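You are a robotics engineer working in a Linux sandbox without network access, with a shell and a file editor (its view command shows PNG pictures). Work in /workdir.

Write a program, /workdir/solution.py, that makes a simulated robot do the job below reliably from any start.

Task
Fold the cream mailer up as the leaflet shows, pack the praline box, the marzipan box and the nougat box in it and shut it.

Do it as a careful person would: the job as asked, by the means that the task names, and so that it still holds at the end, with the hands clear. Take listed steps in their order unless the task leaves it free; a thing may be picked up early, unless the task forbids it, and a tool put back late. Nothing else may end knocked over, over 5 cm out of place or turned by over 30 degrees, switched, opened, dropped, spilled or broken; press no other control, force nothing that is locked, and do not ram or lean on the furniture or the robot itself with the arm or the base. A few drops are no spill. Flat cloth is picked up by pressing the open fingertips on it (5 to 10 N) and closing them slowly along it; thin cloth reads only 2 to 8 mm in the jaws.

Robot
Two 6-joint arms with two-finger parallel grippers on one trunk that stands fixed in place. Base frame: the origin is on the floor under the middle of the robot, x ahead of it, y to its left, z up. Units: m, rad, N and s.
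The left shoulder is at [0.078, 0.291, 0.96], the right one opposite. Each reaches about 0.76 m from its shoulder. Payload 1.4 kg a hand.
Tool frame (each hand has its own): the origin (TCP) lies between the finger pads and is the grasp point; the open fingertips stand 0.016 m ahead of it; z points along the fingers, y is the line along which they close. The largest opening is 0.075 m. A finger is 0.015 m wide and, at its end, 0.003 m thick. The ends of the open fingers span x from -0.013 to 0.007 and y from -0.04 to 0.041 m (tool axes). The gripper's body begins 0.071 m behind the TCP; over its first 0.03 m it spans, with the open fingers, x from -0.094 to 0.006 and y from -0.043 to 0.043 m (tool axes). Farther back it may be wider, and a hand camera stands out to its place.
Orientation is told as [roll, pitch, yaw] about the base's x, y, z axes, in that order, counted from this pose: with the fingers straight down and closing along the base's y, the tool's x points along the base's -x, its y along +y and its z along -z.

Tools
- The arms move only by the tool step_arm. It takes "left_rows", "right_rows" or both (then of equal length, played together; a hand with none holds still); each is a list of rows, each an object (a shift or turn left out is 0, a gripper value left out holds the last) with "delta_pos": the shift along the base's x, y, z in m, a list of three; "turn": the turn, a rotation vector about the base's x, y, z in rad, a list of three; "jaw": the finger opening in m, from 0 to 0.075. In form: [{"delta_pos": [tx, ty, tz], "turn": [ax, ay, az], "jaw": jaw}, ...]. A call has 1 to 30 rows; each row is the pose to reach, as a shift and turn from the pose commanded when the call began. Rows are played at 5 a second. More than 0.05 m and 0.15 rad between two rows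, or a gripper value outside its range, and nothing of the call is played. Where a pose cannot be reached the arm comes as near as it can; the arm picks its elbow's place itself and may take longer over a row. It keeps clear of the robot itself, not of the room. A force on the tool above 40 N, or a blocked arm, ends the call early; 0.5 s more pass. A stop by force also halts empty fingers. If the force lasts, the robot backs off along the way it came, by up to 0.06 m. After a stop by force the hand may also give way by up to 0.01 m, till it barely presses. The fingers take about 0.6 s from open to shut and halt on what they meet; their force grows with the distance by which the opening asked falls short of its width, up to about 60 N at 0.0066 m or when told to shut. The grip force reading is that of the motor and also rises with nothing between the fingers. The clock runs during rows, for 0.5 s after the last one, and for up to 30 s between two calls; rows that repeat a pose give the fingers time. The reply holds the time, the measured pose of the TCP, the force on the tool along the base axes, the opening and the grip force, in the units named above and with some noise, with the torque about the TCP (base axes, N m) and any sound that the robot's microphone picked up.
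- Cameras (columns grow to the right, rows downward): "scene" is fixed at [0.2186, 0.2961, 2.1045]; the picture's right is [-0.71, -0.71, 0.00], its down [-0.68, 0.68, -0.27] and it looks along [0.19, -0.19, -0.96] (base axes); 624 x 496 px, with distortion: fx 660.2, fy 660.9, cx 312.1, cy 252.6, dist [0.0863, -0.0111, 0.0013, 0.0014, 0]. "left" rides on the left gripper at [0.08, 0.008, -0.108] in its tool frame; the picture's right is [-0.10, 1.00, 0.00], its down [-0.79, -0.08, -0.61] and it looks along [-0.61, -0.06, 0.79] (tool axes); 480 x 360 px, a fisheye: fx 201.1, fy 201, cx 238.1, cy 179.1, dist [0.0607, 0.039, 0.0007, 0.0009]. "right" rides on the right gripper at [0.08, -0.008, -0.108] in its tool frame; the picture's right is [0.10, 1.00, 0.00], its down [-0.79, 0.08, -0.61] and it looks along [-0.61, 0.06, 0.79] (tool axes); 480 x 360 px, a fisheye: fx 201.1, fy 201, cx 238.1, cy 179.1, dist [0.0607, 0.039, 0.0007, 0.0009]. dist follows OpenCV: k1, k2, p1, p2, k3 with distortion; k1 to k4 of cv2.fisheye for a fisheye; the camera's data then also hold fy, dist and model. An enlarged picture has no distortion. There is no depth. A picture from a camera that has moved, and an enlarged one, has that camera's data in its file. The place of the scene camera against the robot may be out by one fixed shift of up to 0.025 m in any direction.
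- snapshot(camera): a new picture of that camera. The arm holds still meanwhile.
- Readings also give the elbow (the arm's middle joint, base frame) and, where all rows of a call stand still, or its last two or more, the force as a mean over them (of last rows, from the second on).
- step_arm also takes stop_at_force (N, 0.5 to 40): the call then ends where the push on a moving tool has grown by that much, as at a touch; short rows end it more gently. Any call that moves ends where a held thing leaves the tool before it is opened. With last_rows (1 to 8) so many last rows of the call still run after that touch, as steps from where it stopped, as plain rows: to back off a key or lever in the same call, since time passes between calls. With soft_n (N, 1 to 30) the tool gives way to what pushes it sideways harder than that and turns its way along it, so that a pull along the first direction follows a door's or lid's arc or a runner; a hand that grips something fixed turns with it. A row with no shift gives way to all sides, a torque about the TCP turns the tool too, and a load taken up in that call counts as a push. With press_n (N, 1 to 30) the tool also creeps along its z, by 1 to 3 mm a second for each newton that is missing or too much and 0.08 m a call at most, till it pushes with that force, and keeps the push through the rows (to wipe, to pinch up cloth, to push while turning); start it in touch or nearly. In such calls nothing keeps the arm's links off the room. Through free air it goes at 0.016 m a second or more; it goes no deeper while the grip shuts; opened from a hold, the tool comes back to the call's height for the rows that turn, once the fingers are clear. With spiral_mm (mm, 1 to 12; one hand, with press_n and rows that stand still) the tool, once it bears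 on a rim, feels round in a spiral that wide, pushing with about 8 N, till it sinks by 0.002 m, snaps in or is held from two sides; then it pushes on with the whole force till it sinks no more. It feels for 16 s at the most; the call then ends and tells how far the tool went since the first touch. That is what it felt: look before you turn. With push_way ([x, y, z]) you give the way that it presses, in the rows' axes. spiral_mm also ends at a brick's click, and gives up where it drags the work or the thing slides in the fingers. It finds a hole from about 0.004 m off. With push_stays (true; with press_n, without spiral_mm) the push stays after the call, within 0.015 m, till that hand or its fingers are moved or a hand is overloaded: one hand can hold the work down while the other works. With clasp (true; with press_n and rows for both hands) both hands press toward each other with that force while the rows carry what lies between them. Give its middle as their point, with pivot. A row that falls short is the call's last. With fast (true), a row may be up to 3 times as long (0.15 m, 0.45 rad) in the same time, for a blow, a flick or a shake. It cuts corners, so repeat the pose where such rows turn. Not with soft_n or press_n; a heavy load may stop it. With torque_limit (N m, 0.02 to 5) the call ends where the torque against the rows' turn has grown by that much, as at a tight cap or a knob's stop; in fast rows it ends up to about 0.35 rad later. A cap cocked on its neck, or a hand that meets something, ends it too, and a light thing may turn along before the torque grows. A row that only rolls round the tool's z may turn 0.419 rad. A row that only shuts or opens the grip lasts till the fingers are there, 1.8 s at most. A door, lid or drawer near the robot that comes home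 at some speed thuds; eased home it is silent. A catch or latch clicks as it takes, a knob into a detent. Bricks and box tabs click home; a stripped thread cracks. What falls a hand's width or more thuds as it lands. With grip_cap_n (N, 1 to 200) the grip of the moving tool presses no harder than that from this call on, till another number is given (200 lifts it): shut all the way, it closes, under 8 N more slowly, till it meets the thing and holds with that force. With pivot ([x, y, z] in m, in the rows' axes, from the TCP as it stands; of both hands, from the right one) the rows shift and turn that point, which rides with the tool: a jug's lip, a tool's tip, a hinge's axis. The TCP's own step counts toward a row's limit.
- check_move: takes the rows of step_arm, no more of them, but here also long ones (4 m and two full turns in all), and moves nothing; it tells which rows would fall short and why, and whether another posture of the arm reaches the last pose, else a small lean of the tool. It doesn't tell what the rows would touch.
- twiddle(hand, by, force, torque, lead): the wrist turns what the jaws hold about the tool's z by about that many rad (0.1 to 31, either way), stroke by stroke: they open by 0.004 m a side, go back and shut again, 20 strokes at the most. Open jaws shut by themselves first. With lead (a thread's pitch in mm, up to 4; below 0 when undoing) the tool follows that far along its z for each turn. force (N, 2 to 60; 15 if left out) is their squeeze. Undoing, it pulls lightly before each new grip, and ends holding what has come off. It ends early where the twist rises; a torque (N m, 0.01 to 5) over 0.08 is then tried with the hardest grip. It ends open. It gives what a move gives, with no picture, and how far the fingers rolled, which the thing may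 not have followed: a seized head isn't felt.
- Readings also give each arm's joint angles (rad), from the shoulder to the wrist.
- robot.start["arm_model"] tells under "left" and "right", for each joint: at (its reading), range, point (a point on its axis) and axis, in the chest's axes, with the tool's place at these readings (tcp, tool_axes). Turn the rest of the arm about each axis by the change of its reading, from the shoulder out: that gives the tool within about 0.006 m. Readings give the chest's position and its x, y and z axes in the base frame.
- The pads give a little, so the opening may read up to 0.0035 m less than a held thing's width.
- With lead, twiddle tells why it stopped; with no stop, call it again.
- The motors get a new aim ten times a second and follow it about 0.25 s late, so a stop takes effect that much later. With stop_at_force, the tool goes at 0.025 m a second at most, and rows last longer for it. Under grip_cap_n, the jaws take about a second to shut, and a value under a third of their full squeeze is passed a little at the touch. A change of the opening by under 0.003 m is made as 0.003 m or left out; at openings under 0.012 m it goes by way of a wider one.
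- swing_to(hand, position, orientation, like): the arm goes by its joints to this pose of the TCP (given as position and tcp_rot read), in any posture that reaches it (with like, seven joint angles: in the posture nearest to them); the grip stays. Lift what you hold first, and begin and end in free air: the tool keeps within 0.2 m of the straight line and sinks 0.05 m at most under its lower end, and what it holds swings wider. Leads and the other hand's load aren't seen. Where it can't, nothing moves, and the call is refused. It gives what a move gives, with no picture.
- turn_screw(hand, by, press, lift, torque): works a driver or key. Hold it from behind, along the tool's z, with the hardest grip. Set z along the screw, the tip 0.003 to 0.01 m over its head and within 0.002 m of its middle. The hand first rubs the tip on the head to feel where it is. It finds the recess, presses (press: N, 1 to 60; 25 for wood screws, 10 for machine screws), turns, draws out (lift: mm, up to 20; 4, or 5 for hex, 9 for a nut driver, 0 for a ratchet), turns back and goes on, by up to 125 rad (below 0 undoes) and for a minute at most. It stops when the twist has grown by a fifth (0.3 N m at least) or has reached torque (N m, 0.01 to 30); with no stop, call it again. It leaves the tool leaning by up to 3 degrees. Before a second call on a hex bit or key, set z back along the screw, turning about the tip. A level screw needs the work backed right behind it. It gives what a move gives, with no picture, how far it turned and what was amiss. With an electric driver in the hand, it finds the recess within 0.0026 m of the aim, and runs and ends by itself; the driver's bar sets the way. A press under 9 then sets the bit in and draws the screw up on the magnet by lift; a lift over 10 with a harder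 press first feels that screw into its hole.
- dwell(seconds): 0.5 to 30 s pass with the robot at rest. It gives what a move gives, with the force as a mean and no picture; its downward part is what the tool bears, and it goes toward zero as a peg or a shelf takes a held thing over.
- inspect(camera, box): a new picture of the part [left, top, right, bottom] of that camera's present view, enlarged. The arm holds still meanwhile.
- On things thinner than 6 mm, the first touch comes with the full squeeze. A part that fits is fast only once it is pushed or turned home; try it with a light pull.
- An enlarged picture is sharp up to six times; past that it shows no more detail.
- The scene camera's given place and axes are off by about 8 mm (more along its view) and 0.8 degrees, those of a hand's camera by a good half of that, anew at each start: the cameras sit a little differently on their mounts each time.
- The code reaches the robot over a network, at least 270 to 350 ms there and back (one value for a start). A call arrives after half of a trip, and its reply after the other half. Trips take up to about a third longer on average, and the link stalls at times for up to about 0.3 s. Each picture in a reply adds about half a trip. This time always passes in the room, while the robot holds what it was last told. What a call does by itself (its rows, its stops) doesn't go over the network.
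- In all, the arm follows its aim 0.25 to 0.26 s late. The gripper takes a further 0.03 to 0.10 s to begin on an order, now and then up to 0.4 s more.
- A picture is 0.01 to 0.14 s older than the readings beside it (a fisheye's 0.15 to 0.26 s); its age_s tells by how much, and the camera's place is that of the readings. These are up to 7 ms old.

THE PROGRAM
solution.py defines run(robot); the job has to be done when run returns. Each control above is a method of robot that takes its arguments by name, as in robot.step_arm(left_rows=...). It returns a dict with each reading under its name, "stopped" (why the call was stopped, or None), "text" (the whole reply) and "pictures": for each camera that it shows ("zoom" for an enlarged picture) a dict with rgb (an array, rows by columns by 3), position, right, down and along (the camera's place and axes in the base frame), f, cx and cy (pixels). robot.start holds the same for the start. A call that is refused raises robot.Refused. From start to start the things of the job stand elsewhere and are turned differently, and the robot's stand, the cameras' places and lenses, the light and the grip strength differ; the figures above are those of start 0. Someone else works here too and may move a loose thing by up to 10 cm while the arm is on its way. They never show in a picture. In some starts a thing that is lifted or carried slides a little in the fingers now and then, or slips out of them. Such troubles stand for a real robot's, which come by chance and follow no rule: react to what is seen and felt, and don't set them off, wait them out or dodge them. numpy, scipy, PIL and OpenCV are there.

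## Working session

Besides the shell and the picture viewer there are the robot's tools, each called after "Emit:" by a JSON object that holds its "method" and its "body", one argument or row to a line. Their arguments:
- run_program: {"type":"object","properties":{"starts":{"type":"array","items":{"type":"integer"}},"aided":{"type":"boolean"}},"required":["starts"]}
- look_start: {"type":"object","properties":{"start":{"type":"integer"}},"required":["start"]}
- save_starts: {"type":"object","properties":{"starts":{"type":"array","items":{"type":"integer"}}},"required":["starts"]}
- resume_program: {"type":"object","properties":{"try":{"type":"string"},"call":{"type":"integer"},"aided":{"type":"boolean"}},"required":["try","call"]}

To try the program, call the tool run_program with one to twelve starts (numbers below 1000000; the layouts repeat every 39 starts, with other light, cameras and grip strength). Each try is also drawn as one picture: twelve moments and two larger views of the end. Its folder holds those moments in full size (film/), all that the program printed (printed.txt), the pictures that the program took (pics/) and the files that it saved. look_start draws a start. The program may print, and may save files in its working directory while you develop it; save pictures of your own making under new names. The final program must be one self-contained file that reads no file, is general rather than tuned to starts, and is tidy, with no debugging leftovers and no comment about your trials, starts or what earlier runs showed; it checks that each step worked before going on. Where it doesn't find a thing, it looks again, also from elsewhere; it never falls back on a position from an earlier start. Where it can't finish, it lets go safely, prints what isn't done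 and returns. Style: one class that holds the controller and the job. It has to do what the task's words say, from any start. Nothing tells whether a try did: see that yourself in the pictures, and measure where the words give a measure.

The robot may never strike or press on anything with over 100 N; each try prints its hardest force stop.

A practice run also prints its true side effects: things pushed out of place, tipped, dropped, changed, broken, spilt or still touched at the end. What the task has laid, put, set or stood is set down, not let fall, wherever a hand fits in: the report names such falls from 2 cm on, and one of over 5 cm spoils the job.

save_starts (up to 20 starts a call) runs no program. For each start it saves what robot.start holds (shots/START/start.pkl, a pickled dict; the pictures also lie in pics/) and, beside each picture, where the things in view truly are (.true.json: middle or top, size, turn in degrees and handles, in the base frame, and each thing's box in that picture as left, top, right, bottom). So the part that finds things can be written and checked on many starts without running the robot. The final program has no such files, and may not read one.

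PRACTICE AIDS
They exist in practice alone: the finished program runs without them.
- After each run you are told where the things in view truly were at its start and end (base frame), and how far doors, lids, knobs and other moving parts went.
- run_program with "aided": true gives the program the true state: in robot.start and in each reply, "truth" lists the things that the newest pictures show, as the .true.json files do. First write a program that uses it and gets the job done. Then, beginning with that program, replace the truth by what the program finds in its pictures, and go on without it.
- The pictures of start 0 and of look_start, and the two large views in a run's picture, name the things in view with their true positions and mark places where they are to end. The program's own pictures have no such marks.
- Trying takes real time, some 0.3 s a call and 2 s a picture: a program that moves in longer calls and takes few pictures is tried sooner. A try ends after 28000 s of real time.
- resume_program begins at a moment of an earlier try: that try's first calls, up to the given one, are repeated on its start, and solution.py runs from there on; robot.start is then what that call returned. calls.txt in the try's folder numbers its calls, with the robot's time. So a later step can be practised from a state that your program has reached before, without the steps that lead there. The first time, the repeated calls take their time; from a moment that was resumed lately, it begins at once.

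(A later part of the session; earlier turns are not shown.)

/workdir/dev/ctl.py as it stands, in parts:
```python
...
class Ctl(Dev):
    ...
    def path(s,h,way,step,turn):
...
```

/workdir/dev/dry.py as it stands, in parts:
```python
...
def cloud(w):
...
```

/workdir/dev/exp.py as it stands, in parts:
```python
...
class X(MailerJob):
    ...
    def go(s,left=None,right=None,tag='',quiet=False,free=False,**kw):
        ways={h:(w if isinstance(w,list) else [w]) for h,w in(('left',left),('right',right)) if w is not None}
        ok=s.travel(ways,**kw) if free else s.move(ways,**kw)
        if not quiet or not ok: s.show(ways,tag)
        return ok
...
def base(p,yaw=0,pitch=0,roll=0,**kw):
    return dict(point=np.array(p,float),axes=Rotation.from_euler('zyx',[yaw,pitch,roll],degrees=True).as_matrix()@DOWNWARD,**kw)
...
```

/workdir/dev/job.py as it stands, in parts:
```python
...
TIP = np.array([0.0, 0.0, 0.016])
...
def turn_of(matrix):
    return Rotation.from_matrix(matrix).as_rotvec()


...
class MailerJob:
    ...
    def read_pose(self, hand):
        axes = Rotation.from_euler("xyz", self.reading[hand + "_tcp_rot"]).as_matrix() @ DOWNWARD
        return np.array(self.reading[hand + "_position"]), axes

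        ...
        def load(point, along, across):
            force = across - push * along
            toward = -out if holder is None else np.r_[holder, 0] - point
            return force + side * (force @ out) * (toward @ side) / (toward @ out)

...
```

```bash
cd /workdir; sed -n 298,446p dev/job.py
```

```text
            self.trim[hand] = self.trim[hand] * trimmed
        for i in range(1, length):
            before, poses = poses, {hand: self.command(hand, rows[i]) for hand, rows in plans.items()}
            gaps = {hand: (poses[hand][0] - before[hand][0], turn_of(poses[hand][1] @ before[hand][1].T)) for hand in plans}
            parts = 1 + int(max(max(np.linalg.norm(shift) / 0.046, np.linalg.norm(twist) / 0.14) for shift, twist in gaps.values()))
            for part in np.arange(1, parts + 1) / parts:
                steps.append({hand: (before[hand][0] + part * shift, turn(part * twist) @ before[hand][1], plans[hand][i])
                              for hand, (shift, twist) in gaps.items()})
        steps.append(steps[-1])
        return all(self.play(steps[first:first + 30], options) for first in range(0, len(steps), 30))

    def travel(self, ways, pace=30):
        """Move through free air, and learn from where the joints come to rest how much they stick."""
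        before = {hand: self.last[hand]["q"] for hand in ways}
        if not self.move(ways, pace):
            return False
        for hand in ways:
            row = self.last[hand]
            short = (row["q"] - self.read_joints(hand)) * row["way"]
            for j in np.flatnonzero(((row["q"] - before[hand]) * row["way"] > 0.04) & (np.abs(row["way"]) == 1)):
                shares = (0.4, 0.2) if row["way"][j] > 0 else (0.2, 0.4)
                self.lag[hand][:, j] = np.clip(self.lag[hand][:, j] + np.multiply(shares, np.clip(short[j], -0.01, 0.01)), 0, 0.03)
        return True

    def correct(self, hand, firm=None):
        """Trim the commands by what the joints fall short, except along a firm contact. Gives the miss in mm."""
        row = self.last[hand]
        short, lever = row["q"] - self.read_joints(hand), self.leverage(hand, row)[:, :3]
        if firm is not None:
            torque = lever @ firm
            short -= torque / STIFFNESS * (torque @ short) / (torque @ (torque / STIFFNESS))
        self.trim[hand] = np.clip(self.trim[hand] + short, -3 / STIFFNESS - 0.01, 3 / STIFFNESS + 0.01)
        return np.linalg.norm(short @ lever) * 1000

    def steer(self, hand, aims, chunk=3, pace=8, within=2.0, tries=3, trimmed=False):
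        """Lead one hand through the aims in short stretches, correcting it by its readings."""
        for first in range(0, len(aims), chunk):
            stretch = aims[first:first + chunk]
            if not self.move({hand: stretch}, pace, trimmed or first > 0):
                return False
            miss = self.correct(hand, stretch[-1].get("firm"))
        for _ in range(tries):
            if miss < within:
                break
            if not self.move({hand: [dict(aims[-1], swing=False, rows=1)]}, pace, True):
                return False
            miss = self.correct(hand, aims[-1].get("firm"))
        return True

    def play(self, steps, options):
        calls = {}
        for hand in steps[0]:
            (origin, basis), calls[hand + "_rows"] = self.sent[hand], []
            for place, axes, row in (step[hand] for step in steps):
                order = dict(delta_pos=(place - origin).tolist(), turn=turn_of(axes @ basis.T).tolist())
                if abs(row["jaw"] - self.jaw[hand]) >= 0.003:
                    order["jaw"] = self.jaw[hand] = float(row["jaw"])
                calls[hand + "_rows"].append(order)
                self.sent[hand], self.last[hand] = (place, axes), dict(row, folds={})
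                self.set_folds(row.get("folds", {}))
        self.reading = self.robot.step_arm(**calls, **options)
        halted = [hand for hand in steps[0] if self.reading["stopped"] or f"{hand} hand out of reach" in self.reading["text"]]
        for hand in halted:
            self.resync(hand)
        return not halted

    # ---- the mailer's own frame: mm, u to its right, v toward its lid, heights above the table ----

    def fold(self, name):
        return np.degrees(self.state[FOLD][NAMES.index(name)])

    def set_folds(self, folds):
        for name, angle in folds.items():
            self.state[FOLD][NAMES.index(name)] = np.radians(angle)

    def basis(self):
        return turn(UP * self.state[PLACE][2])

    def world(self, point):
        return np.r_[self.state[PLACE][:2], TABLE] + self.basis() @ point / 1000

    def local(self, point):
        return (point - np.r_[self.state[PLACE][:2], TABLE]) @ self.basis() * 1000

    @staticmethod
    def attitude(heading=0.0, lean_u=0.0, lean_v=0.0):
        """Fingers down with the camera in front, turned by the heading, then the wrist leant toward u and v."""
        down = np.array([[0.0, -1.0, 0.0], [-1.0, 0.0, 0.0], [0.0, 0.0, -1.0]])
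        return turn(np.radians([-lean_v, lean_u, 0])) @ turn(UP * np.radians(heading)) @ down

    def within_reach(self, hand, point, axes, spare=0.3):
        """These tool axes, leant toward the arm's shoulder as far as it takes to leave the elbow bent."""
        tip, basis, chain = self.world(np.array(point, float)), self.basis(), self.chain[hand]
        across = unit(np.cross(tip - chain["points"][0], UP))
        for lean in np.radians(np.arange(0, 50, 2)):
            leant = turn(across * lean) @ basis @ axes
            q, possible = self.joints_for(hand, tip - leant @ TIP, leant, chain["rest"])
            if possible and q[2] > chain["limits"][2, 0] + spare:
                return basis.T @ leant
        raise GiveUp(f"the {hand} hand cannot reach {np.round(tip, 3)}")

    def aim(self, point, axes=None, jaw=None, force=(0, 0, 0), torque=(0, 0, 0), at=(0, 0, 16), **more):
        """A waypoint: the tool's point `at` is to be at this point and exert this force and torque."""
        basis = self.basis()
        more.update(point=self.world(point), at=np.array(at) / 1000, load=np.r_[basis @ force, basis @ torque])
        if axes is not None:
            more["axes"] = basis @ axes
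        if "firm" in more:
            more["firm"] = basis @ more["firm"]
        if jaw is not None:
            more["jaw"] = jaw / 1000
        return more

    # ---- seeing ----

    def frames(self, state=None):
        """Rotation and shift that carry each panel from the flat drawing to where it is."""
        state = self.state if state is None else state
        x, y, yaw = state[PLACE]
        rots, shifts = [turn(UP * yaw)], [np.array([x, y, TABLE + HALF_CARD])]
        for name, angle in zip(NAMES[1:], state[FOLD][1:]):
            parent, hinge, axis, _ = PANELS[name]
            k, hinge, fold = NAMES.index(parent), np.r_[hinge, 0] / 1000, turn(np.r_[axis, 0] * angle)
            rots.append(rots[k] @ fold)
            shifts.append(shifts[k] + rots[k] @ (hinge - fold @ hinge))
        return np.array(rots), np.array(shifts)

    def make_view(self, camera, picture):
        view = dict(picture, hand=camera if camera in HANDS else None, place=np.array(picture["position"]),
                    axes=turn(turn_of(np.c_[picture["right"], picture["down"], picture["along"]])))
        view["smooth"] = cv2.GaussianBlur(picture["rgb"].astype(np.float32), (0, 0), 0.7)
        if view["hand"]:
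            axes = view["axes"] @ self.mount[camera][1].T
            view["q"] = self.inverse(camera, view["place"] - axes @ self.mount[camera][0], axes, self.last[camera]["q"])[0]
            view["jaw"] = self.reading[camera + "_width"]
            view["place"], view["axes"] = self.camera_pose(view, self.state)
        return view

    def snap(self, camera):
        return self.make_view(camera, self.robot.snapshot(camera=camera)["pictures"][camera])

    def camera_pose(self, view, state):
        hand = view["hand"]
        place, axes = self.true_pose(hand, view["q"], state)
        twisted = axes @ turn(state[ARM[hand]][12:15])
        return place + axes @ TIP + twisted @ (self.lens[hand][0] - TIP), twisted @ self.lens[hand][1]

    def seat_camera(self, hand, views):
        """Find how the camera sits on the hand from the outline of the open fingers."""
```

```bash
cd /workdir; cat dev/exp.py dev/dry.py dev/log.py dev/feas.py dev/replay.py solution.py; cat runs/021_start12/solution.py
```

```text
import sys, pickle, time, glob
sys.path.insert(0,'/workdir/dev')
from job import *
import job
np.set_printoptions(precision=1,suppress=True,linewidth=170)
def short(n): return ''.join(w[0] for w in n.replace('cream mailer','').split()).upper() if n!='cream mailer' else 'M'
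def jobname(n): return n.replace('cream mailer ','').replace('wall top','top').replace(' wall','').replace('lid wing','wing').replace(' flap','')
g=lambda v:','.join(f'{x:.0f}' for x in v)
class Proxy:
    def __init__(s,robot,J): s._r=robot; s._J=J; s.start=robot.start; s.Refused=robot.Refused
    def __getattr__(s,name):
        def call(**kw):
            J=s._J; J.calls+=1; r=getattr(s._r,name)(**kw); J.take(r)
            with open('log.pkl','ab') as f: pickle.dump(dict(call=J.calls,name=name,reply={k:v for k,v in r.items() if k!='pictures'},state=J.state.copy(),cov=J.cov.astype(np.float32) if name=='snapshot' else None,lens=J.lens,sent=dict(J.sent),last=dict(J.last),T=dict(J.T),reading={k:v for k,v in J.reading.items() if k not in('pictures','text','truth','arm_model')},tag=J.tag,all={k:v for k,v in J.__dict__.items() if k not in('robot','reading')}|dict(reading={k:v for k,v in J.reading.items() if k!='pictures'})),f)
            return r
        return call
class X(MailerJob):
    dry=False
    def draw(s,*a): pass
    def __init__(s,robot,resume=None):
        s.calls=0; s.T={}; s.tag=''
        if isinstance(resume,tuple):
            d=glob.glob(f'/workdir/runs/{resume[0]}_*')[0]; e=[e for e in readlog(d+'/log.pkl') if e['call']==resume[1]][0]
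            s.__dict__.update(e['all']); s.robot=Proxy(robot,s)
            if e['name'] not in('snapshot','inspect'): s.reading=e['reply']
        elif resume:
            s.__dict__.update(pickle.load(open(resume,'rb'))); s.robot=Proxy(robot,s)
        else:
            super().__init__(Proxy(robot,s)); s.take(robot.start)
    def take(s,r):
        s.fresh={t['name'] for t in r.get('truth',[])}
        s.T.update({t['name']:t for t in r.get('truth',[])})
    def mark(s,name):
        s.tag=name; d={k:v for k,v in s.__dict__.items() if k!='robot'}; d['reading']={k:v for k,v in s.reading.items() if k!='pictures'}
        pickle.dump(d,open(f'{name}.pkl','wb')); print(f'[{name} call {s.calls}]')
    def truth(s):
        m=s.T.get('cream mailer')
        return ((f"{m['centre'][0]*1000:.0f},{m['centre'][1]*1000:.0f},{m['yaw']:.0f}"+(f" tilt{m['tilt']}" if m['tilt'] else '')) if m else '')+' '+' '.join(f"{short(n)}={t['now']:.0f}{'' if n in s.fresh else '?'}" for n,t in s.T.items() if 'now' in t and abs(t['now'])>1.4)
    def show(s,hands=HANDS,tag=''):
        L=s.reading; o=f"{tag} {L['clock']:.0f}s"
        for h in hands:
            p,R=s.pose(h); at=s.last[h]['at']; pd,Rd=s.true_pose(h,s.last[h]['q'])
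            o+=f" {h[0]}={g(s.local(p+R@at))} e={g((p+R@at-pd-Rd@at)@s.basis()*1000)} r={np.degrees(np.linalg.norm(turn_of(R@Rd.T))):.0f} F={','.join(f'{x:.1f}' for x in s.force(h)@s.basis())} w={L[h+'_width']*1000:.0f}"
        ex=[l for l in L['text'].split('\n') if l and not l.startswith(('left_','right_','left joints','right joints','clock','chest'))]
        print(f'#{s.calls}',o,L['stopped'] or '',ex or '','|',s.truth())
    def go(s,left=None,right=None,tag='',quiet=False,free=False,**kw):
        ways={h:(w if isinstance(w,list) else [w]) for h,w in(('left',left),('right',right)) if w is not None}
        ok=s.travel(ways,**kw) if free else s.move(ways,**kw)
        if not quiet or not ok: s.show(ways,tag)
        return ok
    def st(s,h,aims,tag='',**kw):
        ok=s.steer(h,aims,**kw); s.show([h],tag+f' trim{g(s.trim[h]*1000)}'); return ok
    def use_truth(s):
        for n,t in s.T.items():
            if 'now' in t and n in s.fresh and jobname(n) in NAMES: s.state[FOLD.start+NAMES.index(jobname(n))]=np.radians(t['now'])
    def zoom(s,p,half):
        if not hasattr(s,'scene'): s.scene={k:v for k,v in s.snap('scene').items() if k not in('rgb','smooth')}
        c=s.scene; P=s.world(np.array(p,float)); u=project(c,P); r=half/1000/np.linalg.norm(P-c['place'])*c['f']
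        s.robot.inspect(camera='scene',box=[int(max(0,u[0]-r)),int(max(0,u[1]-r*.8)),int(min(623,u[0]+r)),int(min(495,u[1]+r*.8))])
def base(p,yaw=0,pitch=0,roll=0,**kw):
    return dict(point=np.array(p,float),axes=Rotation.from_euler('zyx',[yaw,pitch,roll],degrees=True).as_matrix()@DOWNWARD,**kw)
def readlog(f):
    out=[]
    with open(f,'rb') as h:
        while True:
            try: out.append(pickle.load(h))
            except EOFError: return out
import sys, os, pickle, types, runpy
sys.path.insert(0,'/workdir/dev')
import exp, job
from exp import *
from scipy.spatial import cKDTree
from plot import Plot, save
def cloud(w):
    F=[]
    for z in np.r_[16:-30:-3,-30:-65:-6]:
        xs=np.interp(z,[-54,-49,-40,-21,16],[-96,-75,-57,-39,-7]); t=np.interp(z,[-64,-50,-40,-11,16],[24,22,18.6,6.6,2])
        for x in np.linspace(xs,6.5,max(3,int((6.5-xs)/5))):
            for s in(1,-1): F+=[(x,s*w/2,z),(x,s*(w/2+t),z)]
    B=[(x,y,z) for x in np.linspace(-96,6,14) for y in np.linspace(-43,43,12) for z in(-58,-72,-85) if z!=-72 or abs(y)>42 or x in(-96,6)]
    B+=[(-44+29*np.cos(a),29*np.sin(a),z) for a in np.arange(0,6.28,.3) for z in np.arange(-85,-200,-8)]
    B+=[(x,y,-125) for x in np.arange(-15,75,6) for y in(-7,7)]+[(85+x,y,-115+z) for x in(-16,0,16) for y in(-22,0,22) for z in(-16,0,16)]
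    return np.array(F+B)/1000
def panel_cloud(k):
    uv=np.stack(np.meshgrid(np.arange(-230,230,3.),np.arange(-130,290,3.)),-1).reshape(-1,2)/1000; uv=uv[covered(MASKS[k],uv)]; return np.c_[uv,0*uv[:,0]]
PC=[panel_cloud(k) for k in range(len(NAMES))]
def body(J,h,row):
    p,R=J.true_pose(h,row['q']); C=cloud(row['jaw']*1000); pts=J.forward(h,row['q'])[2]
    arm=np.concatenate([np.linspace(pts[i],pts[i+1],8) for i in(1,2,3)]); return p+C@R.T,C,arm
SHOTS=[]
def draw(J,title=''):
    rots,shifts=J.frames(); P=[Plot(-260,260,-10,300,400,gx=50,title=title+' u-z'),Plot(-220,300,-10,300,400,gx=50,title='v-z'),Plot(-260,260,-150,160,400,gx=50,title='u-v')]; ax=[[0,2],[1,2],[0,1]]
    for p,a in zip(P,ax):
        for k,n in enumerate(NAMES): p.line(J.local(np.c_[np.array(PANELS[n][3])/1000,np.zeros(len(PANELS[n][3]))]@rots[k].T+shifts[k])[:,a],6,True)
        for i,h in enumerate(HANDS):
            W,_,arm=body(J,h,J.last[h]); p.dots(J.local(W)[:,a],i,.6); p.line(J.local(arm)[:,a],i,t=2)
    SHOTS.extend(P); save(SHOTS[-15:],3)
class Fake:
    class Refused(Exception): pass
    def __init__(s,start): s.start=start; s.clock=0
    def reply(s):
        J=s.J; r=dict(clock=s.clock,stopped=None,text='')
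        for h in HANDS:
            q=J.last[h]['q']; p,R=J.forward(h,q)[:2]
            r.update({h+'_position':p,h+'_tcp_rot':Rotation.from_matrix(R@DOWNWARD).as_euler('xyz'),h+'_joint angles':np.insert(q,2,0),h+'_width':max(J.jaw[h],0.002),h+'_ft_force':np.zeros(3),h+'_wrist_torque':np.zeros(3),h+'_grip_force':0})
        return r
    def step_arm(s,**kw):
        for h in HANDS:
            rows=kw.get(h+'_rows')
            if rows:
                P=np.array([[0,0,0]]+[r['delta_pos'] for r in rows]); Q=Rotation.from_rotvec([[0,0,0]]+[r['turn'] for r in rows])
                a=np.linalg.norm(np.diff(P,axis=0),axis=1).max(); b=(Q[1:]*Q[:-1].inv()).magnitude().max(); n=len(rows)
                if a>0.048 or b>0.145: print('   !! ROW TOO LONG',h,round(a,3),round(b,3))
        s.clock+=n*.2+.85; return s.reply()
    def dwell(s,seconds): s.clock+=seconds; return s.reply()
def install(start):
    L=pickle.load(open('/workdir/dev/layouts.pkl','rb'))[start%39]; m=L['cream mailer']; st=pickle.load(open(f'/workdir/shots/{start%39}/start.pkl','rb')); F=Fake(st)
    init=X.__init__
    def new(s,robot,resume=None):
        init(s,robot,resume); s.robot=F; F.J=s; s.dry=True
        if not resume: s.state[PLACE]=*m['centre'][:2],np.radians(m['yaw']); s.T=dict(L)
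    X.__init__=new
    def snap(s,c): F.clock+=.6; return dict(hand=c)
    X.snap=snap; X.track=lambda s,*a,**k:1.0; X.seat_camera=X.track; X.zoom=X.use_truth=lambda s,*a,**k:None; X.search_blank=lambda s,v:(1.0,s.state[PLACE].copy())
    X.mark=lambda s,n:print(f'[{n}] {F.clock:.0f}s'); X.draw=draw; X.show=lambda s,*a:None
    move=X.move
    def checked(s,ways,pace=30,trimmed=False,**kw):
        plans={h:s.plan(h,a,pace) for h,a in ways.items()}; n=max(map(len,plans.values())); worst={}; state=s.state.copy()
        def note(k,d,i):
            if d<worst.get(k,(1e9,))[0]: worst[k]=(d,i)
        for i in range(1,n):
            rows={h:plans[h][min(i,len(plans[h])-1)] if h in plans else s.last[h] for h in HANDS}
            for h in plans:
                for name,a in rows[h].get('folds',{}).items(): state[FOLD.start+NAMES.index(name)]=np.radians(a)
            rots,shifts=s.frames(state); B={h:body(s,h,rows[h]) for h in HANDS}
            Cm={h:body(s,h,dict(rows[h],q=s.inverse(h,*s.command(h,rows[h]),rows[h]['q'])[0])) if np.abs(rows[h]['load']).max()>3 else B[h] for h in HANDS}
            note('cmd hands',cKDTree(Cm['left'][0]).query(Cm['right'][0])[0].min()*1000-10,i)
            note('hands',cKDTree(B['left'][0]).query(B['right'][0])[0].min()*1000-20,i)
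            note('arms',min(cKDTree(B['left'][2]).query(B['right'][2])[0].min()-0.08,cKDTree(B['left'][2]).query(B['right'][0])[0].min()-.04,cKDTree(B['right'][2]).query(B['left'][0])[0].min()-.04)*1000-20,i)
            for h in HANDS:
                W,C,arm=B[h]; far=C[:,2]<-0.006; T=cKDTree(W[far])
                if h in plans:
                    note(h+' table',(W[far,2].min()-TABLE)*1000-8,i); lim=s.chain[h]['limits']; d=np.minimum(rows[h]['q']-lim[:,0],lim[:,1]-rows[h]['q']); d[2]-=.15; note(f'{h} joint{d.argmin()}',d.min()*100-15,i)
                    low=W[W[:,2]<0.93]
                    if len(low): note(h+' platform',(low[:,0].min()-0.14)*1000,i)
                for k,name in enumerate(NAMES): note(f'{h}~{name}',T.query(PC[k]@rots[k].T+shifts[k],distance_upper_bound=.02)[0].min()*1000-5,i)
        bad={k:v for k,v in worst.items() if v[0]<0}
        if bad:
            fr=[f for f in __import__('traceback').extract_stack() if f.name not in('go','st','steer','travel','checked','<module>','_run_code','run_path','_run_module_code')][-2:]
            print('  ',' '.join(f'{f.name}:{f.lineno}' for f in fr),f'({n-1} rows)',', '.join(f'{k} {d:.0f}@{i}' for k,(d,i) in bad.items()))
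        return move(s,ways,pace,trimmed,**kw)
    X.move=checked
    return F
if __name__=='__main__':
    F=install(int(sys.argv[1]) if len(sys.argv)>1 else 4); os.makedirs('/tmp/dry',exist_ok=True); os.chdir('/tmp/dry')
    runpy.run_path('/workdir/solution.py')['run'](F); print('dry time',round(F.clock))
import sys; sys.path.insert(0,'/workdir/dev')
from replay import *
# usage: log.py run first last [pics]
d,L=load(sys.argv[1]); a,b=int(sys.argv[2]),int(sys.argv[3]); ims=[]; hands=[h for h in HANDS if h[0] in (sys.argv[4] if len(sys.argv)>4 else 'lr')]
for e in L:
    if not a<=e['call']<=b: continue
    J=job_at(d,e,X); J.fresh=set(e['T'])
    if e['name']=='step_arm':
        J.reading=dict(J.reading,**e['reply']); o=''
        for h in hands:
            p,R=J.pose(h); q=J.read_joints(h); qs=J.inverse(h,*e['sent'][h],q)[0]; at=e['last'][h]['at']; pd,Rd=J.true_pose(h,e['last'][h]['q'])
            Lv=J.leverage(h,dict(q=q,at=at)); F=np.linalg.lstsq(Lv[:,:3]/np.sqrt(STIFFNESS)[:,None],(qs-q)*np.sqrt(STIFFNESS),rcond=None)[0]@J.basis()
            o+=f" {h[0]}={g(J.local(p+R@at))} aim={g(J.local(pd+Rd@at))} F={F.round(1)} w={J.reading[h+'_width']*1000:.0f}"
        print(e['call'],o,J.truth())
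    elif e['name']=='snapshot' and e['cam'] in HANDS:
        v=J.make_view(e['cam'],picture(e)); ims.append(overlay(J,v,2,title=str(e['call'])))
    elif e['name']=='inspect': ims.append(np.ascontiguousarray(picture(e)['rgb'])); cv2.putText(ims[-1],str(e['call']),(4,14),0,.5,(255,255,0),1,cv2.LINE_AA)
if ims: sheet(ims,min(3,len(ims)),560)
import sys; sys.path.insert(0,'/workdir/dev')
import dry
from dry import *
def fresh(cx,cy,yaw=-90):
    J=MailerJob(Fake(pickle.load(open('/workdir/shots/4/start.pkl','rb')))); J.state[PLACE]=cx,cy,np.radians(yaw); return J
def joints(J,h,aims):
    lim=J.chain[h]['limits']; wide=lim.copy(); wide[3]=-4,4; wide[5]=-5,5; wide[4]=0.11,3.03; J.chain[h]['limits']=wide
    q=J.chain[h]['rest']; axes=None; Q=[]
    for a in aims:
        axes=a.get('axes',axes); p=a['point']-axes@a['at']
        for guess in (q,J.chain[h]['rest'],J.chain[h]['rest']+[0,0,0,-1,0,1.5],J.chain[h]['rest']+[0,0,0,0,0,-1.5]):
            r,miss=J.inverse(h,p,axes,guess); r[[3,5]]=(r[[3,5]]+np.pi)%(2*np.pi)-np.pi
            if miss<1e-3: break
        q=r; Q.append(np.r_[np.degrees(q),miss*1000])
    J.chain[h]['limits']=lim; return np.array(Q)
def margin(J,h,aims):
    Q=joints(J,h,aims); lim=np.degrees(J.chain[h]['limits']); d=np.minimum(Q[:,:6]-lim[:,0],lim[:,1]-Q[:,:6]); d[:,2]-=9; d[Q[:,6]>1,2]=-Q[Q[:,6]>1,6]
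    i,j=np.unravel_index(d.argmin(),d.shape); low=xm=1e9; axes=None
    for a in aims:
        axes=a.get('axes',axes); p=a['point']-axes@a['at']; C=cloud(a.get('jaw',0.003)*1000); W=p+C@axes.T; low=min(low,(W[C[:,2]<-.006,2].min()-TABLE)*1000); xm=min(xm,W[:,0].min())
    return f'{d.min():.0f}(j{j}@{i}) t{low:.0f} x{xm:.2f}'
import sys,json; sys.path.insert(0,'/workdir/dev')
from exp import *
from PIL import Image
def load(run):
    """log entries; snapshots get 'pic' (dict) and 'file'"""
    d=glob.glob(f'/workdir/runs/{run}*')[0]; L=readlog(d+'/log.pkl'); files=[f for f in sorted(glob.glob(d+'/pics/*.png')) if not f.split('/')[-1].startswith('000')]
    shots=[e for e in L if e['name'] in('snapshot','inspect')]; files=files[len(files)-len(shots):]
    for e,f in zip(shots,files):
        e['file']=f; e['cam']=f[:-4].split('_')[-1]
    return d,L
def picture(e):
    p=json.load(open(e['file'][:-4]+'.json')); p['rgb']=np.array(Image.open(e['file']).convert('RGB')); return p
def job_at(d,e,cls=MailerJob):
    J=cls.__new__(cls); J.__dict__.update(e['all'] if 'all' in e else pickle.load(open(sorted(glob.glob(d+'/*.pkl')+glob.glob('/workdir/runs/*_'+d.split('_')[-1]+'/*.pkl'),key=lambda f:'log.pkl' in f)[0],'rb')))
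    J.state=e['state'].copy(); J.lens=e['lens']; J.last=e['last']; J.reading=e['reading']; J.T=e['T']
    if e['cov'] is not None: J.cov=e['cov'].astype(float)
    return J
def overlay(J,v,scale=2,box=None,title='',state=None,extra=()):
    im=cv2.resize(v['rgb'],None,fx=scale,fy=scale,interpolation=cv2.INTER_CUBIC); rots,shifts=J.frames(state)
    pts=J.edge_points(rots,shifts,v['place'])[0]; met=J.crossings(rots,shifts,v['place'],pts); met[EDGE_PANEL,np.arange(len(pts))]=np.inf; vis=met.min(0)>.99
    def dot(P,c):
        for x,y in (project(v,P)+.5)*scale-.5:
            if 0<=x<im.shape[1] and 0<=y<im.shape[0]: cv2.circle(im,(int(x*16),int(y*16)),14,c,-1,cv2.LINE_AA,4)
    dot(pts[vis],(255,0,0))
    if v.get('hand'):
        h=v['hand']; R=v['axes']@J.lens[h][1].T; p=v['place']-R@J.lens[h][0]; w=v['jaw']*500
        F=np.array([(6.5,s*(w+np.interp(z,(-40,-11,16),(18.6,6.6,1.9))),z) for s in(1,-1) for z in range(16,-41,-4)])/1000; dot(p+F@R.T,(0,255,0))
    for P,c in extra: dot(P,c)
    if box: im=im[box[1]*scale:box[3]*scale,box[0]*scale:box[2]*scale]
    im=np.ascontiguousarray(im); cv2.putText(im,title,(4,14),0,.5,(255,255,0),1,cv2.LINE_AA); return im
def sheet(ims,cols,w=None):
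    if w: ims=[cv2.resize(i,(w,int(i.shape[0]*w/i.shape[1])),interpolation=cv2.INTER_AREA) for i in ims]
    H=max(i.shape[0] for i in ims); W=max(i.shape[1] for i in ims); o=np.zeros((H*-(-len(ims)//cols),W*cols,3),np.uint8)
    for k,i in enumerate(ims): o[k//cols*H:k//cols*H+i.shape[0],k%cols*W:k%cols*W+i.shape[1]]=i
    Image.fromarray(o).save('/tmp/m.png')
import sys, re; sys.path.insert(0,'/workdir/dev')
from exp import *
def run(robot):
    J=X(robot,'/workdir/runs/021_start12/cal.pkl'); A=J.attitude; E='left front ear'
    lift=lambda:J.edge_lift((-85,-85),(-1,0),52.2,A(0,-14,-10),50,E,9,1.5)
    come,work,leave=lift(); H=J.within_reach('right',(66,-85,0),A(70,18,0)); H2=J.within_reach('right',(66,10,0),A(80,18,4))
    J.go([dict(come[0],swing=True)],[J.aim((130,-60,80)),J.aim((66,-85,50),H,0,swing=True)],quiet=True,free=True); J.track([J.snap('right')]); J.track([J.snap('left')])
    come,work,leave=lift()
    J.go(come,J.hold('right',(66,-85),H,20),tag='hold')
    J.go(work[:3],tag='edge'); J.go(work[3:9],tag='30'); J.go(work[9:],tag='50'); J.snap('left')
    at=(0,14,16)
    def arc(a,r): return J.aim((-85-r*cosd(a)-1.5*sind(a),-92,1.5+r*sind(a)),at=at,folds={E:a})
    J.go([J.aim((-130,-85,42),at=at,rows=3),J.aim((-138,-88,25),at=at),J.aim((-138,-92,12),at=at)],pace=6,tag='low'); J.snap('left')
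    if not J.dry and J.T['cream mailer left front ear']['now']<15: return
    J.st('left',[J.aim((-122,-92,17),at=at),J.aim((-106,-94,26),at=at,folds={E:60}),J.aim((-90,-96,28),A(0,-4,-15),at=at,folds={E:85})],'up'); J.snap('left')
    J.go([J.aim((-85,-96,27),A(0,0,-15),8,ease=True,rows=4,folds={E:90})],[J.aim((66,-85,25)),J.aim((66,10,25),H2)],tag='round')
    J.go([J.aim((-85,-96,27),jaw=0,rows=3)],J.hold('right',(66,10),H2,20),tag='pinch',grip_cap_n=12); J.snap('left'); J.zoom((-40,-40,30),160)
    J.mark('pinch'); J.draw()
    spot=np.array([-85-38.,-54-40.,1.5]); rot,shift=J.panel(E,{}); p,R=J.true_pose('left',J.last['left']['q']); at=R.T@(J.world(rot@spot+shift)-p)*1000; print(at)
    def ear(b,e,axes,share=0,**kw):
        folds={'front':b,E:e}; rot,shift=J.panel(E,folds); p=rot@spot+shift; r=p-(p[0],-54,1.5)
        return J.aim(p,axes,at=at,folds=folds,force=np.cross((-1,0,0),r)/(r@r)*170*share,**kw)
    for bs in((10,20,30),(40,50,60),(70,80,88)):
        J.st('left',[ear(b,90,A(0,0,-15+b/88*15),1.2) for b in bs],f'b{bs[-1]}',tries=0,trimmed=bs[0]>10); J.snap('left')
    J.zoom((-40,-40,30),160); J.draw(); J.mark('raised')
    J.go([ear(88,90,A(0,0,0),1,rows=2)],grip_cap_n=200,trimmed=True,tag='firm')
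    G=J.panel(E,{})[0].T@A(0,0,0)
    def rigid(b,e,share): return ear(b,e,J.panel(E,{'front':b,E:e})[0]@G,share)
    J.st('left',[rigid(86,e,.8) for e in(75,60,45,30,15,0)],'flat',tries=0); J.snap('left'); J.draw()
    J.st('left',[rigid(86,e,.8) for e in(-10,-22)],'neg',tries=0); J.snap('left'); J.zoom((-40,-40,30),160)
    J.st('left',[rigid(86,0,.8)]+[rigid(b,0,1) for b in(93,100,107)],'over',tries=1); J.snap('left'); J.zoom((-40,-40,30),160); J.draw()
    J.go([rigid(b,0,0) for b in(100,93,88)],tag='back')
    J.go([dict(rigid(88,0,0),jaw=.03,rows=3),J.aim((-125,-56,90))],tag='off'); J.use_truth(); J.snap('left'); J.zoom((-40,-40,30),160)
    J.mark('front')
import sys, re; sys.path.insert(0,'/workdir/dev')
from exp import *
def cal(J):
    A=J.attitude
    J.go(base([0.35,0.2,0.96],0,0,swing=True),base([0.3,-0.35,0.98],swing=True),quiet=True,free=True)
    V=[J.snap('left')]; sc,J.state[PLACE]=J.search_blank(V[0])
    x,y,_=J.state[PLACE]
    for p,yaw,pitch,roll in(((0.03,0.03,0.85),-45,0,-10),((0.02,0,0.82),0,-25,15),((0.0,-0.03,0.84),30,5,0)):
        J.go(base(np.array(p)+[x,y,0],yaw,pitch,roll,swing=True),quiet=True,free=True); V.append(J.snap('left'))
    o=[J.seat_camera('left',V)]+[J.track([v],(24,16,10,6,4,2.5,2)) for v in V]
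    J.go(J.aim((-60,0,90),A(-80,-10,-20),swing=True),quiet=True,free=True); o.append(J.track([J.snap('left')]))
    J.go(J.aim((-170,0,120),A(0,-10,-10),swing=True),quiet=True,free=True)
    V=[]
    for p,ax in(((90,0,110),A(0,20,-15)),((90,-20,80),A(80,20,-15)),((110,70,70),A(0,50,-15)),((130,60,60),A(10,15,-20))):
        J.go(right=J.aim(p,ax,75,swing=True),quiet=True,free=True); V.append(J.snap('right'))
    o+=[J.seat_camera('right',V)]+[J.track([v],(24,16,10,6,4,2.5,2)) for v in V]
    print(np.round(o,2)*100,J.state[PLACE]*[1000,1000,57.3],J.truth(),J.lag['left']*1000,J.lag['right']*1000)
def run(robot):
    J=X(robot); A=J.attitude
    cal(J); J.mark('cal')
    come,work,leave=J.edge_lift((85,82),(1,0),52.2,A(0,16,-28),65,'right back ear',6,1.5)
    H=A(-60,-20,-5)
    J.go([J.aim((-35,82,60),H,0,swing=True)]+J.hold("left",(-35,82),H),come,tag='hold')
    J.go(right=work[:2],tag='edge'); J.st('right',work[2:8],tries=0); J.st('right',work[8:],trimmed=True); J.go(right=leave)
    J.use_truth(); J.snap('right')
    H=A(-88,-10,-24); G=A(0,56,-10)
    J.go([J.aim((-35,82,40)),J.aim((-10,-3,40),H)]+J.hold('left',(-10,-3),H),[J.aim((165,92,50),G,0)],tag='floor'); J.snap('left'); J.snap('right')
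    J.mark('ear')
    J.st('right',[J.aim((140,92,9),pace=10)],'low'); J.go(right=J.aim((98,92,4),pace=6),tag='under',trimmed=True); J.snap('right')
    def way(b0,b1):
        W=[]
        for b in np.arange(b0+5,b1+1,5):
            rot,shift=J.panel('back',{'back':b})
            p=rot@(np.interp(b,(0,10,30),(98,92,77)),np.interp(b,(30,60),(92,96)),np.interp(b,(0,10,30,90),(3,0,-9,-8)))+shift
            W.append(J.aim(p,A(0,np.interp(b,(20,60),(56,74)),-10),force=rot@(0,0,3.5),folds={'back':b}))
        return W
    for b0,b1 in((0,15),(15,35),(35,60),(60,90)):
        J.st('right',way(b0,b1),str(b1),tries=0,trimmed=b0>0); J.zoom((60,80,50),150); J.snap('left')
    J.go(right=[dict(a,load=np.zeros(6)) for a in way(50,80)[::-1]]+[J.aim((170,95,60),folds={'back':68})],tag='back'); J.snap('right')
    P=A(20,25,-45)
    J.go(right=[J.aim((170,0,80),P),J.aim((115,-10,70))],tag='front'); J.use_truth(); J.snap('right'); J.zoom((60,80,50),150)
    J.mark('wall')
    W=[J.on_panel('right back ear',np.array([124,84,4.]),np.eye(3),{'right back ear':e}) for e in(75,60,45,30,15,0,-15,-28)]
    for w in W: del w['axes']
    W[0]['folds']=W[1]['folds']={}
    J.st('right',W[:6],'flat'); J.st('right',W[6:],'neg',trimmed=True); J.draw(); J.zoom((60,80,50),150); J.snap('right')
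    J.go(right=[J.aim((135,20,50),folds={'right back ear':0}),J.aim((190,40,70),A(0,60,-15)),J.aim((160,95,45),A(0,70,-10))],tag='round'); J.snap('right')
    J.st('right',way(50,110),'over',chunk=4); J.draw(); J.zoom((60,80,50),150); J.snap('left')
    J.go(right=[dict(a,load=np.zeros(6)) for a in way(70,100)[::-1]]+[J.aim((170,85,60),folds={'back':88})],tag='back')
    J.go(right=J.aim((170,0,120),A(0,25,-15),30),tag='rest'); J.use_truth(); J.snap('right'); J.zoom((40,80,60),200)
    J.mark('back')
```

```bash
cd /workdir
cat dev/layouts.py; python3 dev/layouts.py >/dev/null 2>&1; ls /tmp/lay*.png; ls runs/027_start12 runs/027_start12/pics runs/027_start12/film
```

```text
import sys; sys.path.insert(0,'/workdir/dev')
from lib import *
import glob, pickle
names={}
L={}
for s in range(39):
    T={}
    for f in glob.glob(f'/workdir/shots/{s}/pics/*.true.json'):
        d=json.load(open(f))
        for t in (d if isinstance(d,list) else d.get('things',d)): T[t['name']]=t; names[t['name']]=names.get(t['name'],0)+1
    L[s]=T
pickle.dump(L,open('/workdir/dev/layouts.pkl','wb'))
print(names)
tiles=[]
for s in range(39):
    c=loadpic(f'/workdir/shots/{s}/pics/000_scene.png')
    xs=np.linspace(1.0,0.05,190); ys=np.linspace(0.7,-0.6,260)
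    X,Y=np.meshgrid(xs,ys,indexing='ij'); P=np.c_[X.ravel(),Y.ravel(),np.full(X.size,0.72)]
    u=project(c,P).astype(np.float32); u[(P-c['position'])@c['along']<0.3*np.linalg.norm(P-c['position'],axis=1)]=-9
    im=cv2.remap(cv2.GaussianBlur(c['rgb'],(0,0),0.8),u.reshape(190,260,2),None,cv2.INTER_LINEAR)
    for x in (0.2,0.4,0.6,0.8):
        for y in (-0.4,-0.2,0,0.2,0.4): cv2.circle(im,(int((0.7-y)*200),int((1-x)*200)),1,(0,255,255),-1)
    cv2.putText(im,str(s),(3,14),0,0.5,(255,255,0),1); tiles.append(im)
tiles.append(tiles[0]*0)
cv2.imwrite('/tmp/lay1.png',np.vstack([np.hstack(tiles[i:i+5]) for i in range(0,20,5)])[:,:,::-1])
cv2.imwrite('/tmp/lay2.png',np.vstack([np.hstack(tiles[i:i+5]) for i in range(20,40,5)])[:,:,::-1])
/tmp/lay1.png
/tmp/lay2.png
runs/027_start12:
calls.txt
film
film.png
front.pkl
log.pkl
pics
pinch.pkl
printed.txt
raised.pkl
solution.py

runs/027_start12/film:
00_44s.png
01_50s.png
02_57s.png
03_63s.png
04_71s.png
05_76s.png
06_86s.png
07_91s.png
08_100s.png
09_108s.png
10_114s.png
11_119s.png

runs/027_start12/pics:
026_right.json
026_right.png
028_right.json
028_right.png
030_left.json
030_left.png
037_left.json
037_left.png
039_left.json
039_left.png
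043_left.json
043_left.png
047_left.json
047_left.png
048_scene.json
048_scene.png
049_zoom.json
049_zoom.png
051_left.json
051_left.png
054_left.json
054_left.png
056_left.json
056_left.png
057_zoom.json
057_zoom.png
063_left.json
063_left.png
065_left.json
065_left.png
066_zoom.json
066_zoom.png
071_left.json
071_left.png
072_zoom.json
072_zoom.png
076_left.json
076_left.png
077_zoom.json
077_zoom.png
```

View /tmp/lay1.png

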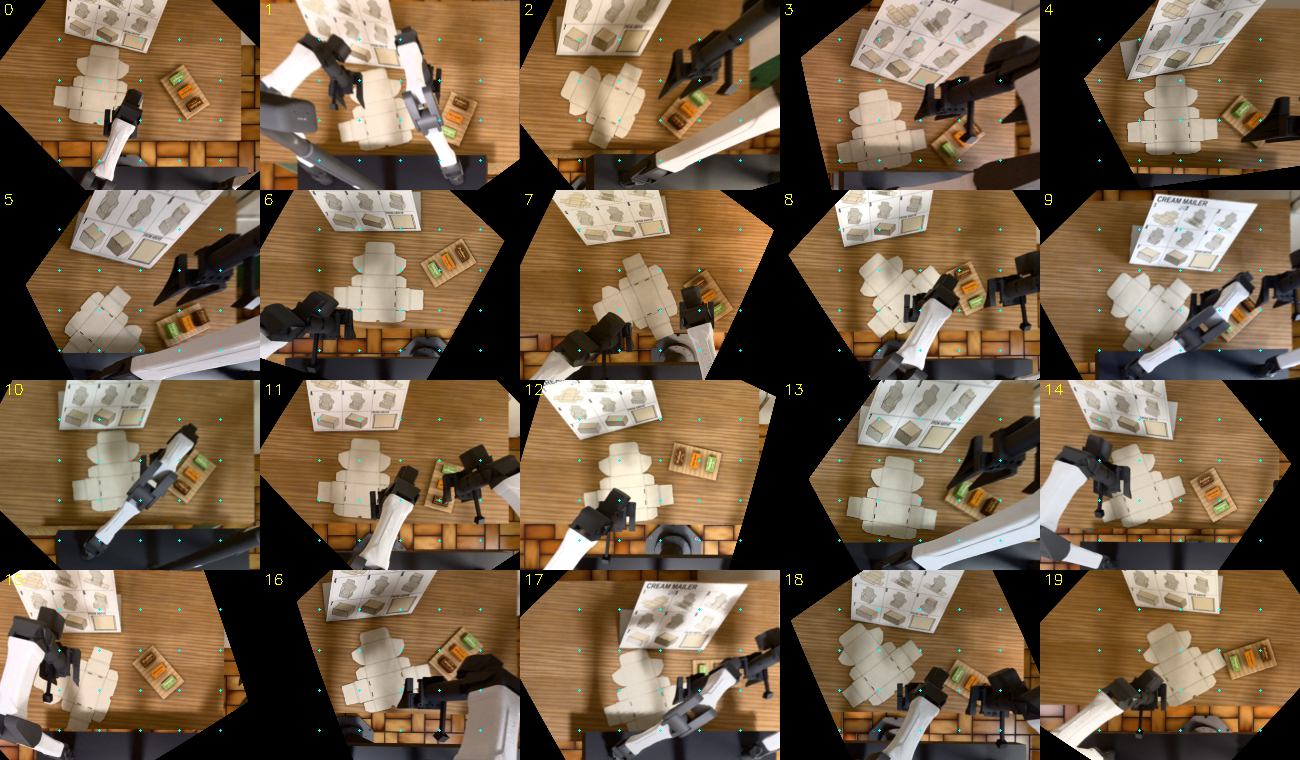

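```bash
cd /workdir; python3 dev/mont.py 3 520 runs/027_start12/film/11_119s.png runs/027_start12/pics/076_left.png runs/027_start12/pics/077_zoom.png runs/027_start12/pics/056_left.png runs/027_start12/pics/048_scene.png shots/7/pics/000_scene.png; cat dev/mont.py; python3 - <<'E'
import pickle
L=pickle.load(open('/workdir/dev/layouts.pkl','rb'))
for k,v in L[12].items(): print(k,{a:b for a,b in v.items() if a not in('name','box')})
E
```

```text
import sys, glob
from PIL import Image, ImageDraw
# usage: mont.py cols width files...
cols=int(sys.argv[1]); w=int(sys.argv[2]); fs=sys.argv[3:]
h=int(w*0.79); W=Image.new('RGB',(w*cols,h*((len(fs)+cols-1)//cols)))
for j,f in enumerate(fs):
    im=Image.open(f).convert('RGB'); s=min(w/im.width,h/im.height); im=im.resize((int(im.width*s),int(im.height*s)),Image.LANCZOS)
    ImageDraw.Draw(im).text((3,2),f.split('/')[-1][:-4],fill=(255,255,0)); W.paste(im,(w*(j%cols),h*(j//cols)))
W.save('/tmp/m.png')
cream mailer {'centre': [0.421, 0.167, 0.721], 'size': [0.176, 0.108, 0.003], 'yaw': -84.0, 'tilt': 0, 'foot_top_z': [0.72, 0.723]}
praline box {'centre': [0.623, -0.085, 0.739], 'size': [0.04, 0.074, 0.019], 'yaw': -102.0, 'tilt': 0, 'foot_top_z': [0.73, 0.749]}
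cream mailer inside {'top': [0.425, 0.168, 0.723], 'size': [0.132, 0.081], 'yaw': -84.0}
marzipan box {'centre': [0.607, -0.161, 0.738], 'size': [0.04, 0.076, 0.017], 'yaw': -102.0, 'tilt': 0, 'foot_top_z': [0.73, 0.747]}
nougat box {'centre': [0.59, -0.237, 0.738], 'size': [0.038, 0.072, 0.017], 'yaw': -102.0, 'tilt': 0, 'foot_top_z': [0.73, 0.747]}
cream mailer front wall {'centre': [0.336, 0.158, 0.721], 'moves': 'turns', 'axis': [-0.1, 0.99, 0.0], 'pivot': [0.367, 0.162, 0.721], 'now': 0.0, 'shut_open': [90.0, 0.0]}
cream mailer right front ear {'centre': [0.348, 0.05, 0.721], 'handles': [[0.354, 0.033, 0.721]], 'moves': 'turns', 'axis': [-0.99, -0.1, 0.0], 'pivot': [0.344, 0.074, 0.721], 'now': -0.0, 'shut_open': [90.0, 0.0]}
cream mailer right outer wall {'centre': [0.433, 0.048, 0.721], 'moves': 'turns', 'axis': [-0.99, -0.1, 0.0], 'pivot': [0.43, 0.079, 0.721], 'now': -0.0, 'shut_open': [90.0, 0.0]}
cream mailer left front ear {'centre': [0.326, 0.267, 0.721], 'handles': [[0.328, 0.285, 0.721]], 'moves': 'turns', 'axis': [0.99, 0.1, 0.0], 'pivot': [0.326, 0.243, 0.721], 'now': -0.0, 'shut_open': [90.0, 0.0]}
cream mailer right wall top {'centre': [0.437, 0.013, 0.721], 'moves': 'turns', 'axis': [-0.99, -0.1, 0.0], 'pivot': [0.437, 0.017, 0.721], 'now': 0.0, 'shut_open': [90.0, 0.0]}
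cream mailer right inner wall {'centre': [0.441, -0.021, 0.721], 'handles': [[0.443, -0.044, 0.721]], 'moves': 'turns', 'axis': [-0.99, -0.1, 0.0], 'pivot': [0.437, 0.01, 0.721], 'now': 0.0, 'shut_open': [90.0, 0.0]}
cream mailer left outer wall {'centre': [0.408, 0.287, 0.721], 'moves': 'turns', 'axis': [0.99, 0.1, 0.0], 'pivot': [0.412, 0.255, 0.721], 'now': -0.0, 'shut_open': [90.0, 0.0]}
cream mailer back wall {'centre': [0.506, 0.176, 0.721], 'moves': 'turns', 'axis': [0.1, -0.99, 0.0], 'pivot': [0.474, 0.173, 0.721], 'now': -0.0, 'shut_open': [90.0, 0.0]}
cream mailer right back ear {'centre': [0.516, 0.068, 0.721], 'handles': [[0.514, 0.049, 0.721]], 'moves': 'turns', 'axis': [-0.99, -0.1, 0.0], 'pivot': [0.515, 0.092, 0.721], 'now': 0.0, 'shut_open': [90.0, 0.0]}
cream mailer left wall top {'centre': [0.405, 0.321, 0.721], 'moves': 'turns', 'axis': [0.99, 0.1, 0.0], 'pivot': [0.405, 0.318, 0.721], 'now': 0.0, 'shut_open': [90.0, 0.0]}
cream mailer left back ear {'centre': [0.493, 0.284, 0.721], 'handles': [[0.487, 0.302, 0.721]], 'moves': 'turns', 'axis': [0.99, 0.1, 0.0], 'pivot': [0.498, 0.261, 0.721], 'now': 0.0, 'shut_open': [90.0, 0.0]}
```

View /tmp/m.png

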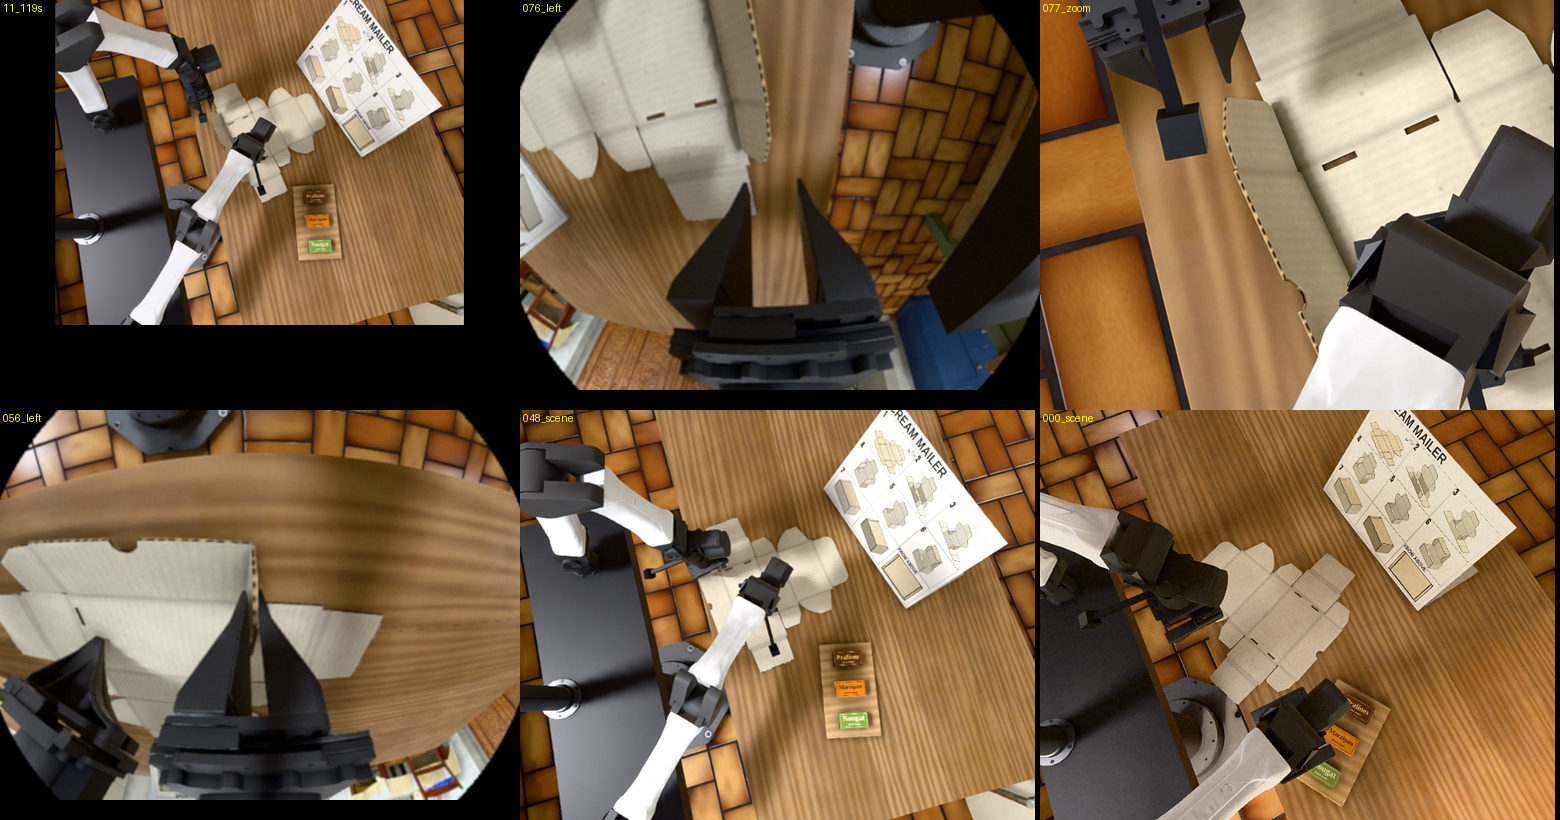

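```bash
cd /workdir; cat > solution.py <<'E'
import sys, re; sys.path.insert(0,'/workdir/dev')
from exp import *
from dry import cloud
from scipy.spatial import cKDTree
def probe(J,h,poses):
    o,b=J.sent[h]; rows=[dict(delta_pos=(p-o).tolist(),turn=turn_of(R@b.T).tolist()) for p,R in poses]
    return J.robot.check_move(**{h+'_rows':rows})['text']
def run(robot):
    J=X(robot,'/workdir/runs/021_start12/cal.pkl'); C=cloud(3)
    J.go(base([0.36,0.3,0.9],0,0,swing=True,jaw=0.0),base([0.36,-0.1,0.9],swing=True,jaw=0.0),quiet=True,free=True)
    first=True
    for yaw,pitch,z in((0,0,.73),(0,0,.77),(0,0,.81),(0,0,.86),(90,0,.73),(90,0,.8),(0,-40,.73),(0,-40,.8),(90,-50,.74),(90,-50,.8)):
        R=base([0,0,0],yaw,pitch)['axes']; xs=np.arange(0.42,0.12,-0.01)
        P=[(np.array([x,0.0,z])-R@TIP,R) for x in xs]; t=probe(J,'right',P)
        print(yaw,pitch,z,t[:330 if first else 150].replace('\n','|')); first=False
    # hand against hand
    pl,Rl=J.read_pose('left'); T=cKDTree(pl+C@Rl.T)
    J.go(base([0.38,0.1,0.8],0,0,swing=True),base([0.38,-0.15,0.8],swing=True),quiet=True,free=True); pl,Rl=J.read_pose('left'); T=cKDTree(pl+C@Rl.T)
    for yaw,roll in((0,0),(0,20),(0,45),(90,20),(90,45)):
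        R=base([0,0,0],yaw,0,roll)['axes']; ys=np.arange(-0.08,0.1,0.006)
        P=[(np.array([0.38,y,0.8])-R@TIP,R) for y in ys]; t=probe(J,'right',P); m=re.search(r'\d+',t)
        print(yaw,roll,t[:130].replace('\n','|'),[round(T.query(p+C@R.T)[0].min()*1000) for p,R in P[max(0,int(m[0])-2):int(m[0])+1]] if m else '')
E
```

```text
(no output)
```

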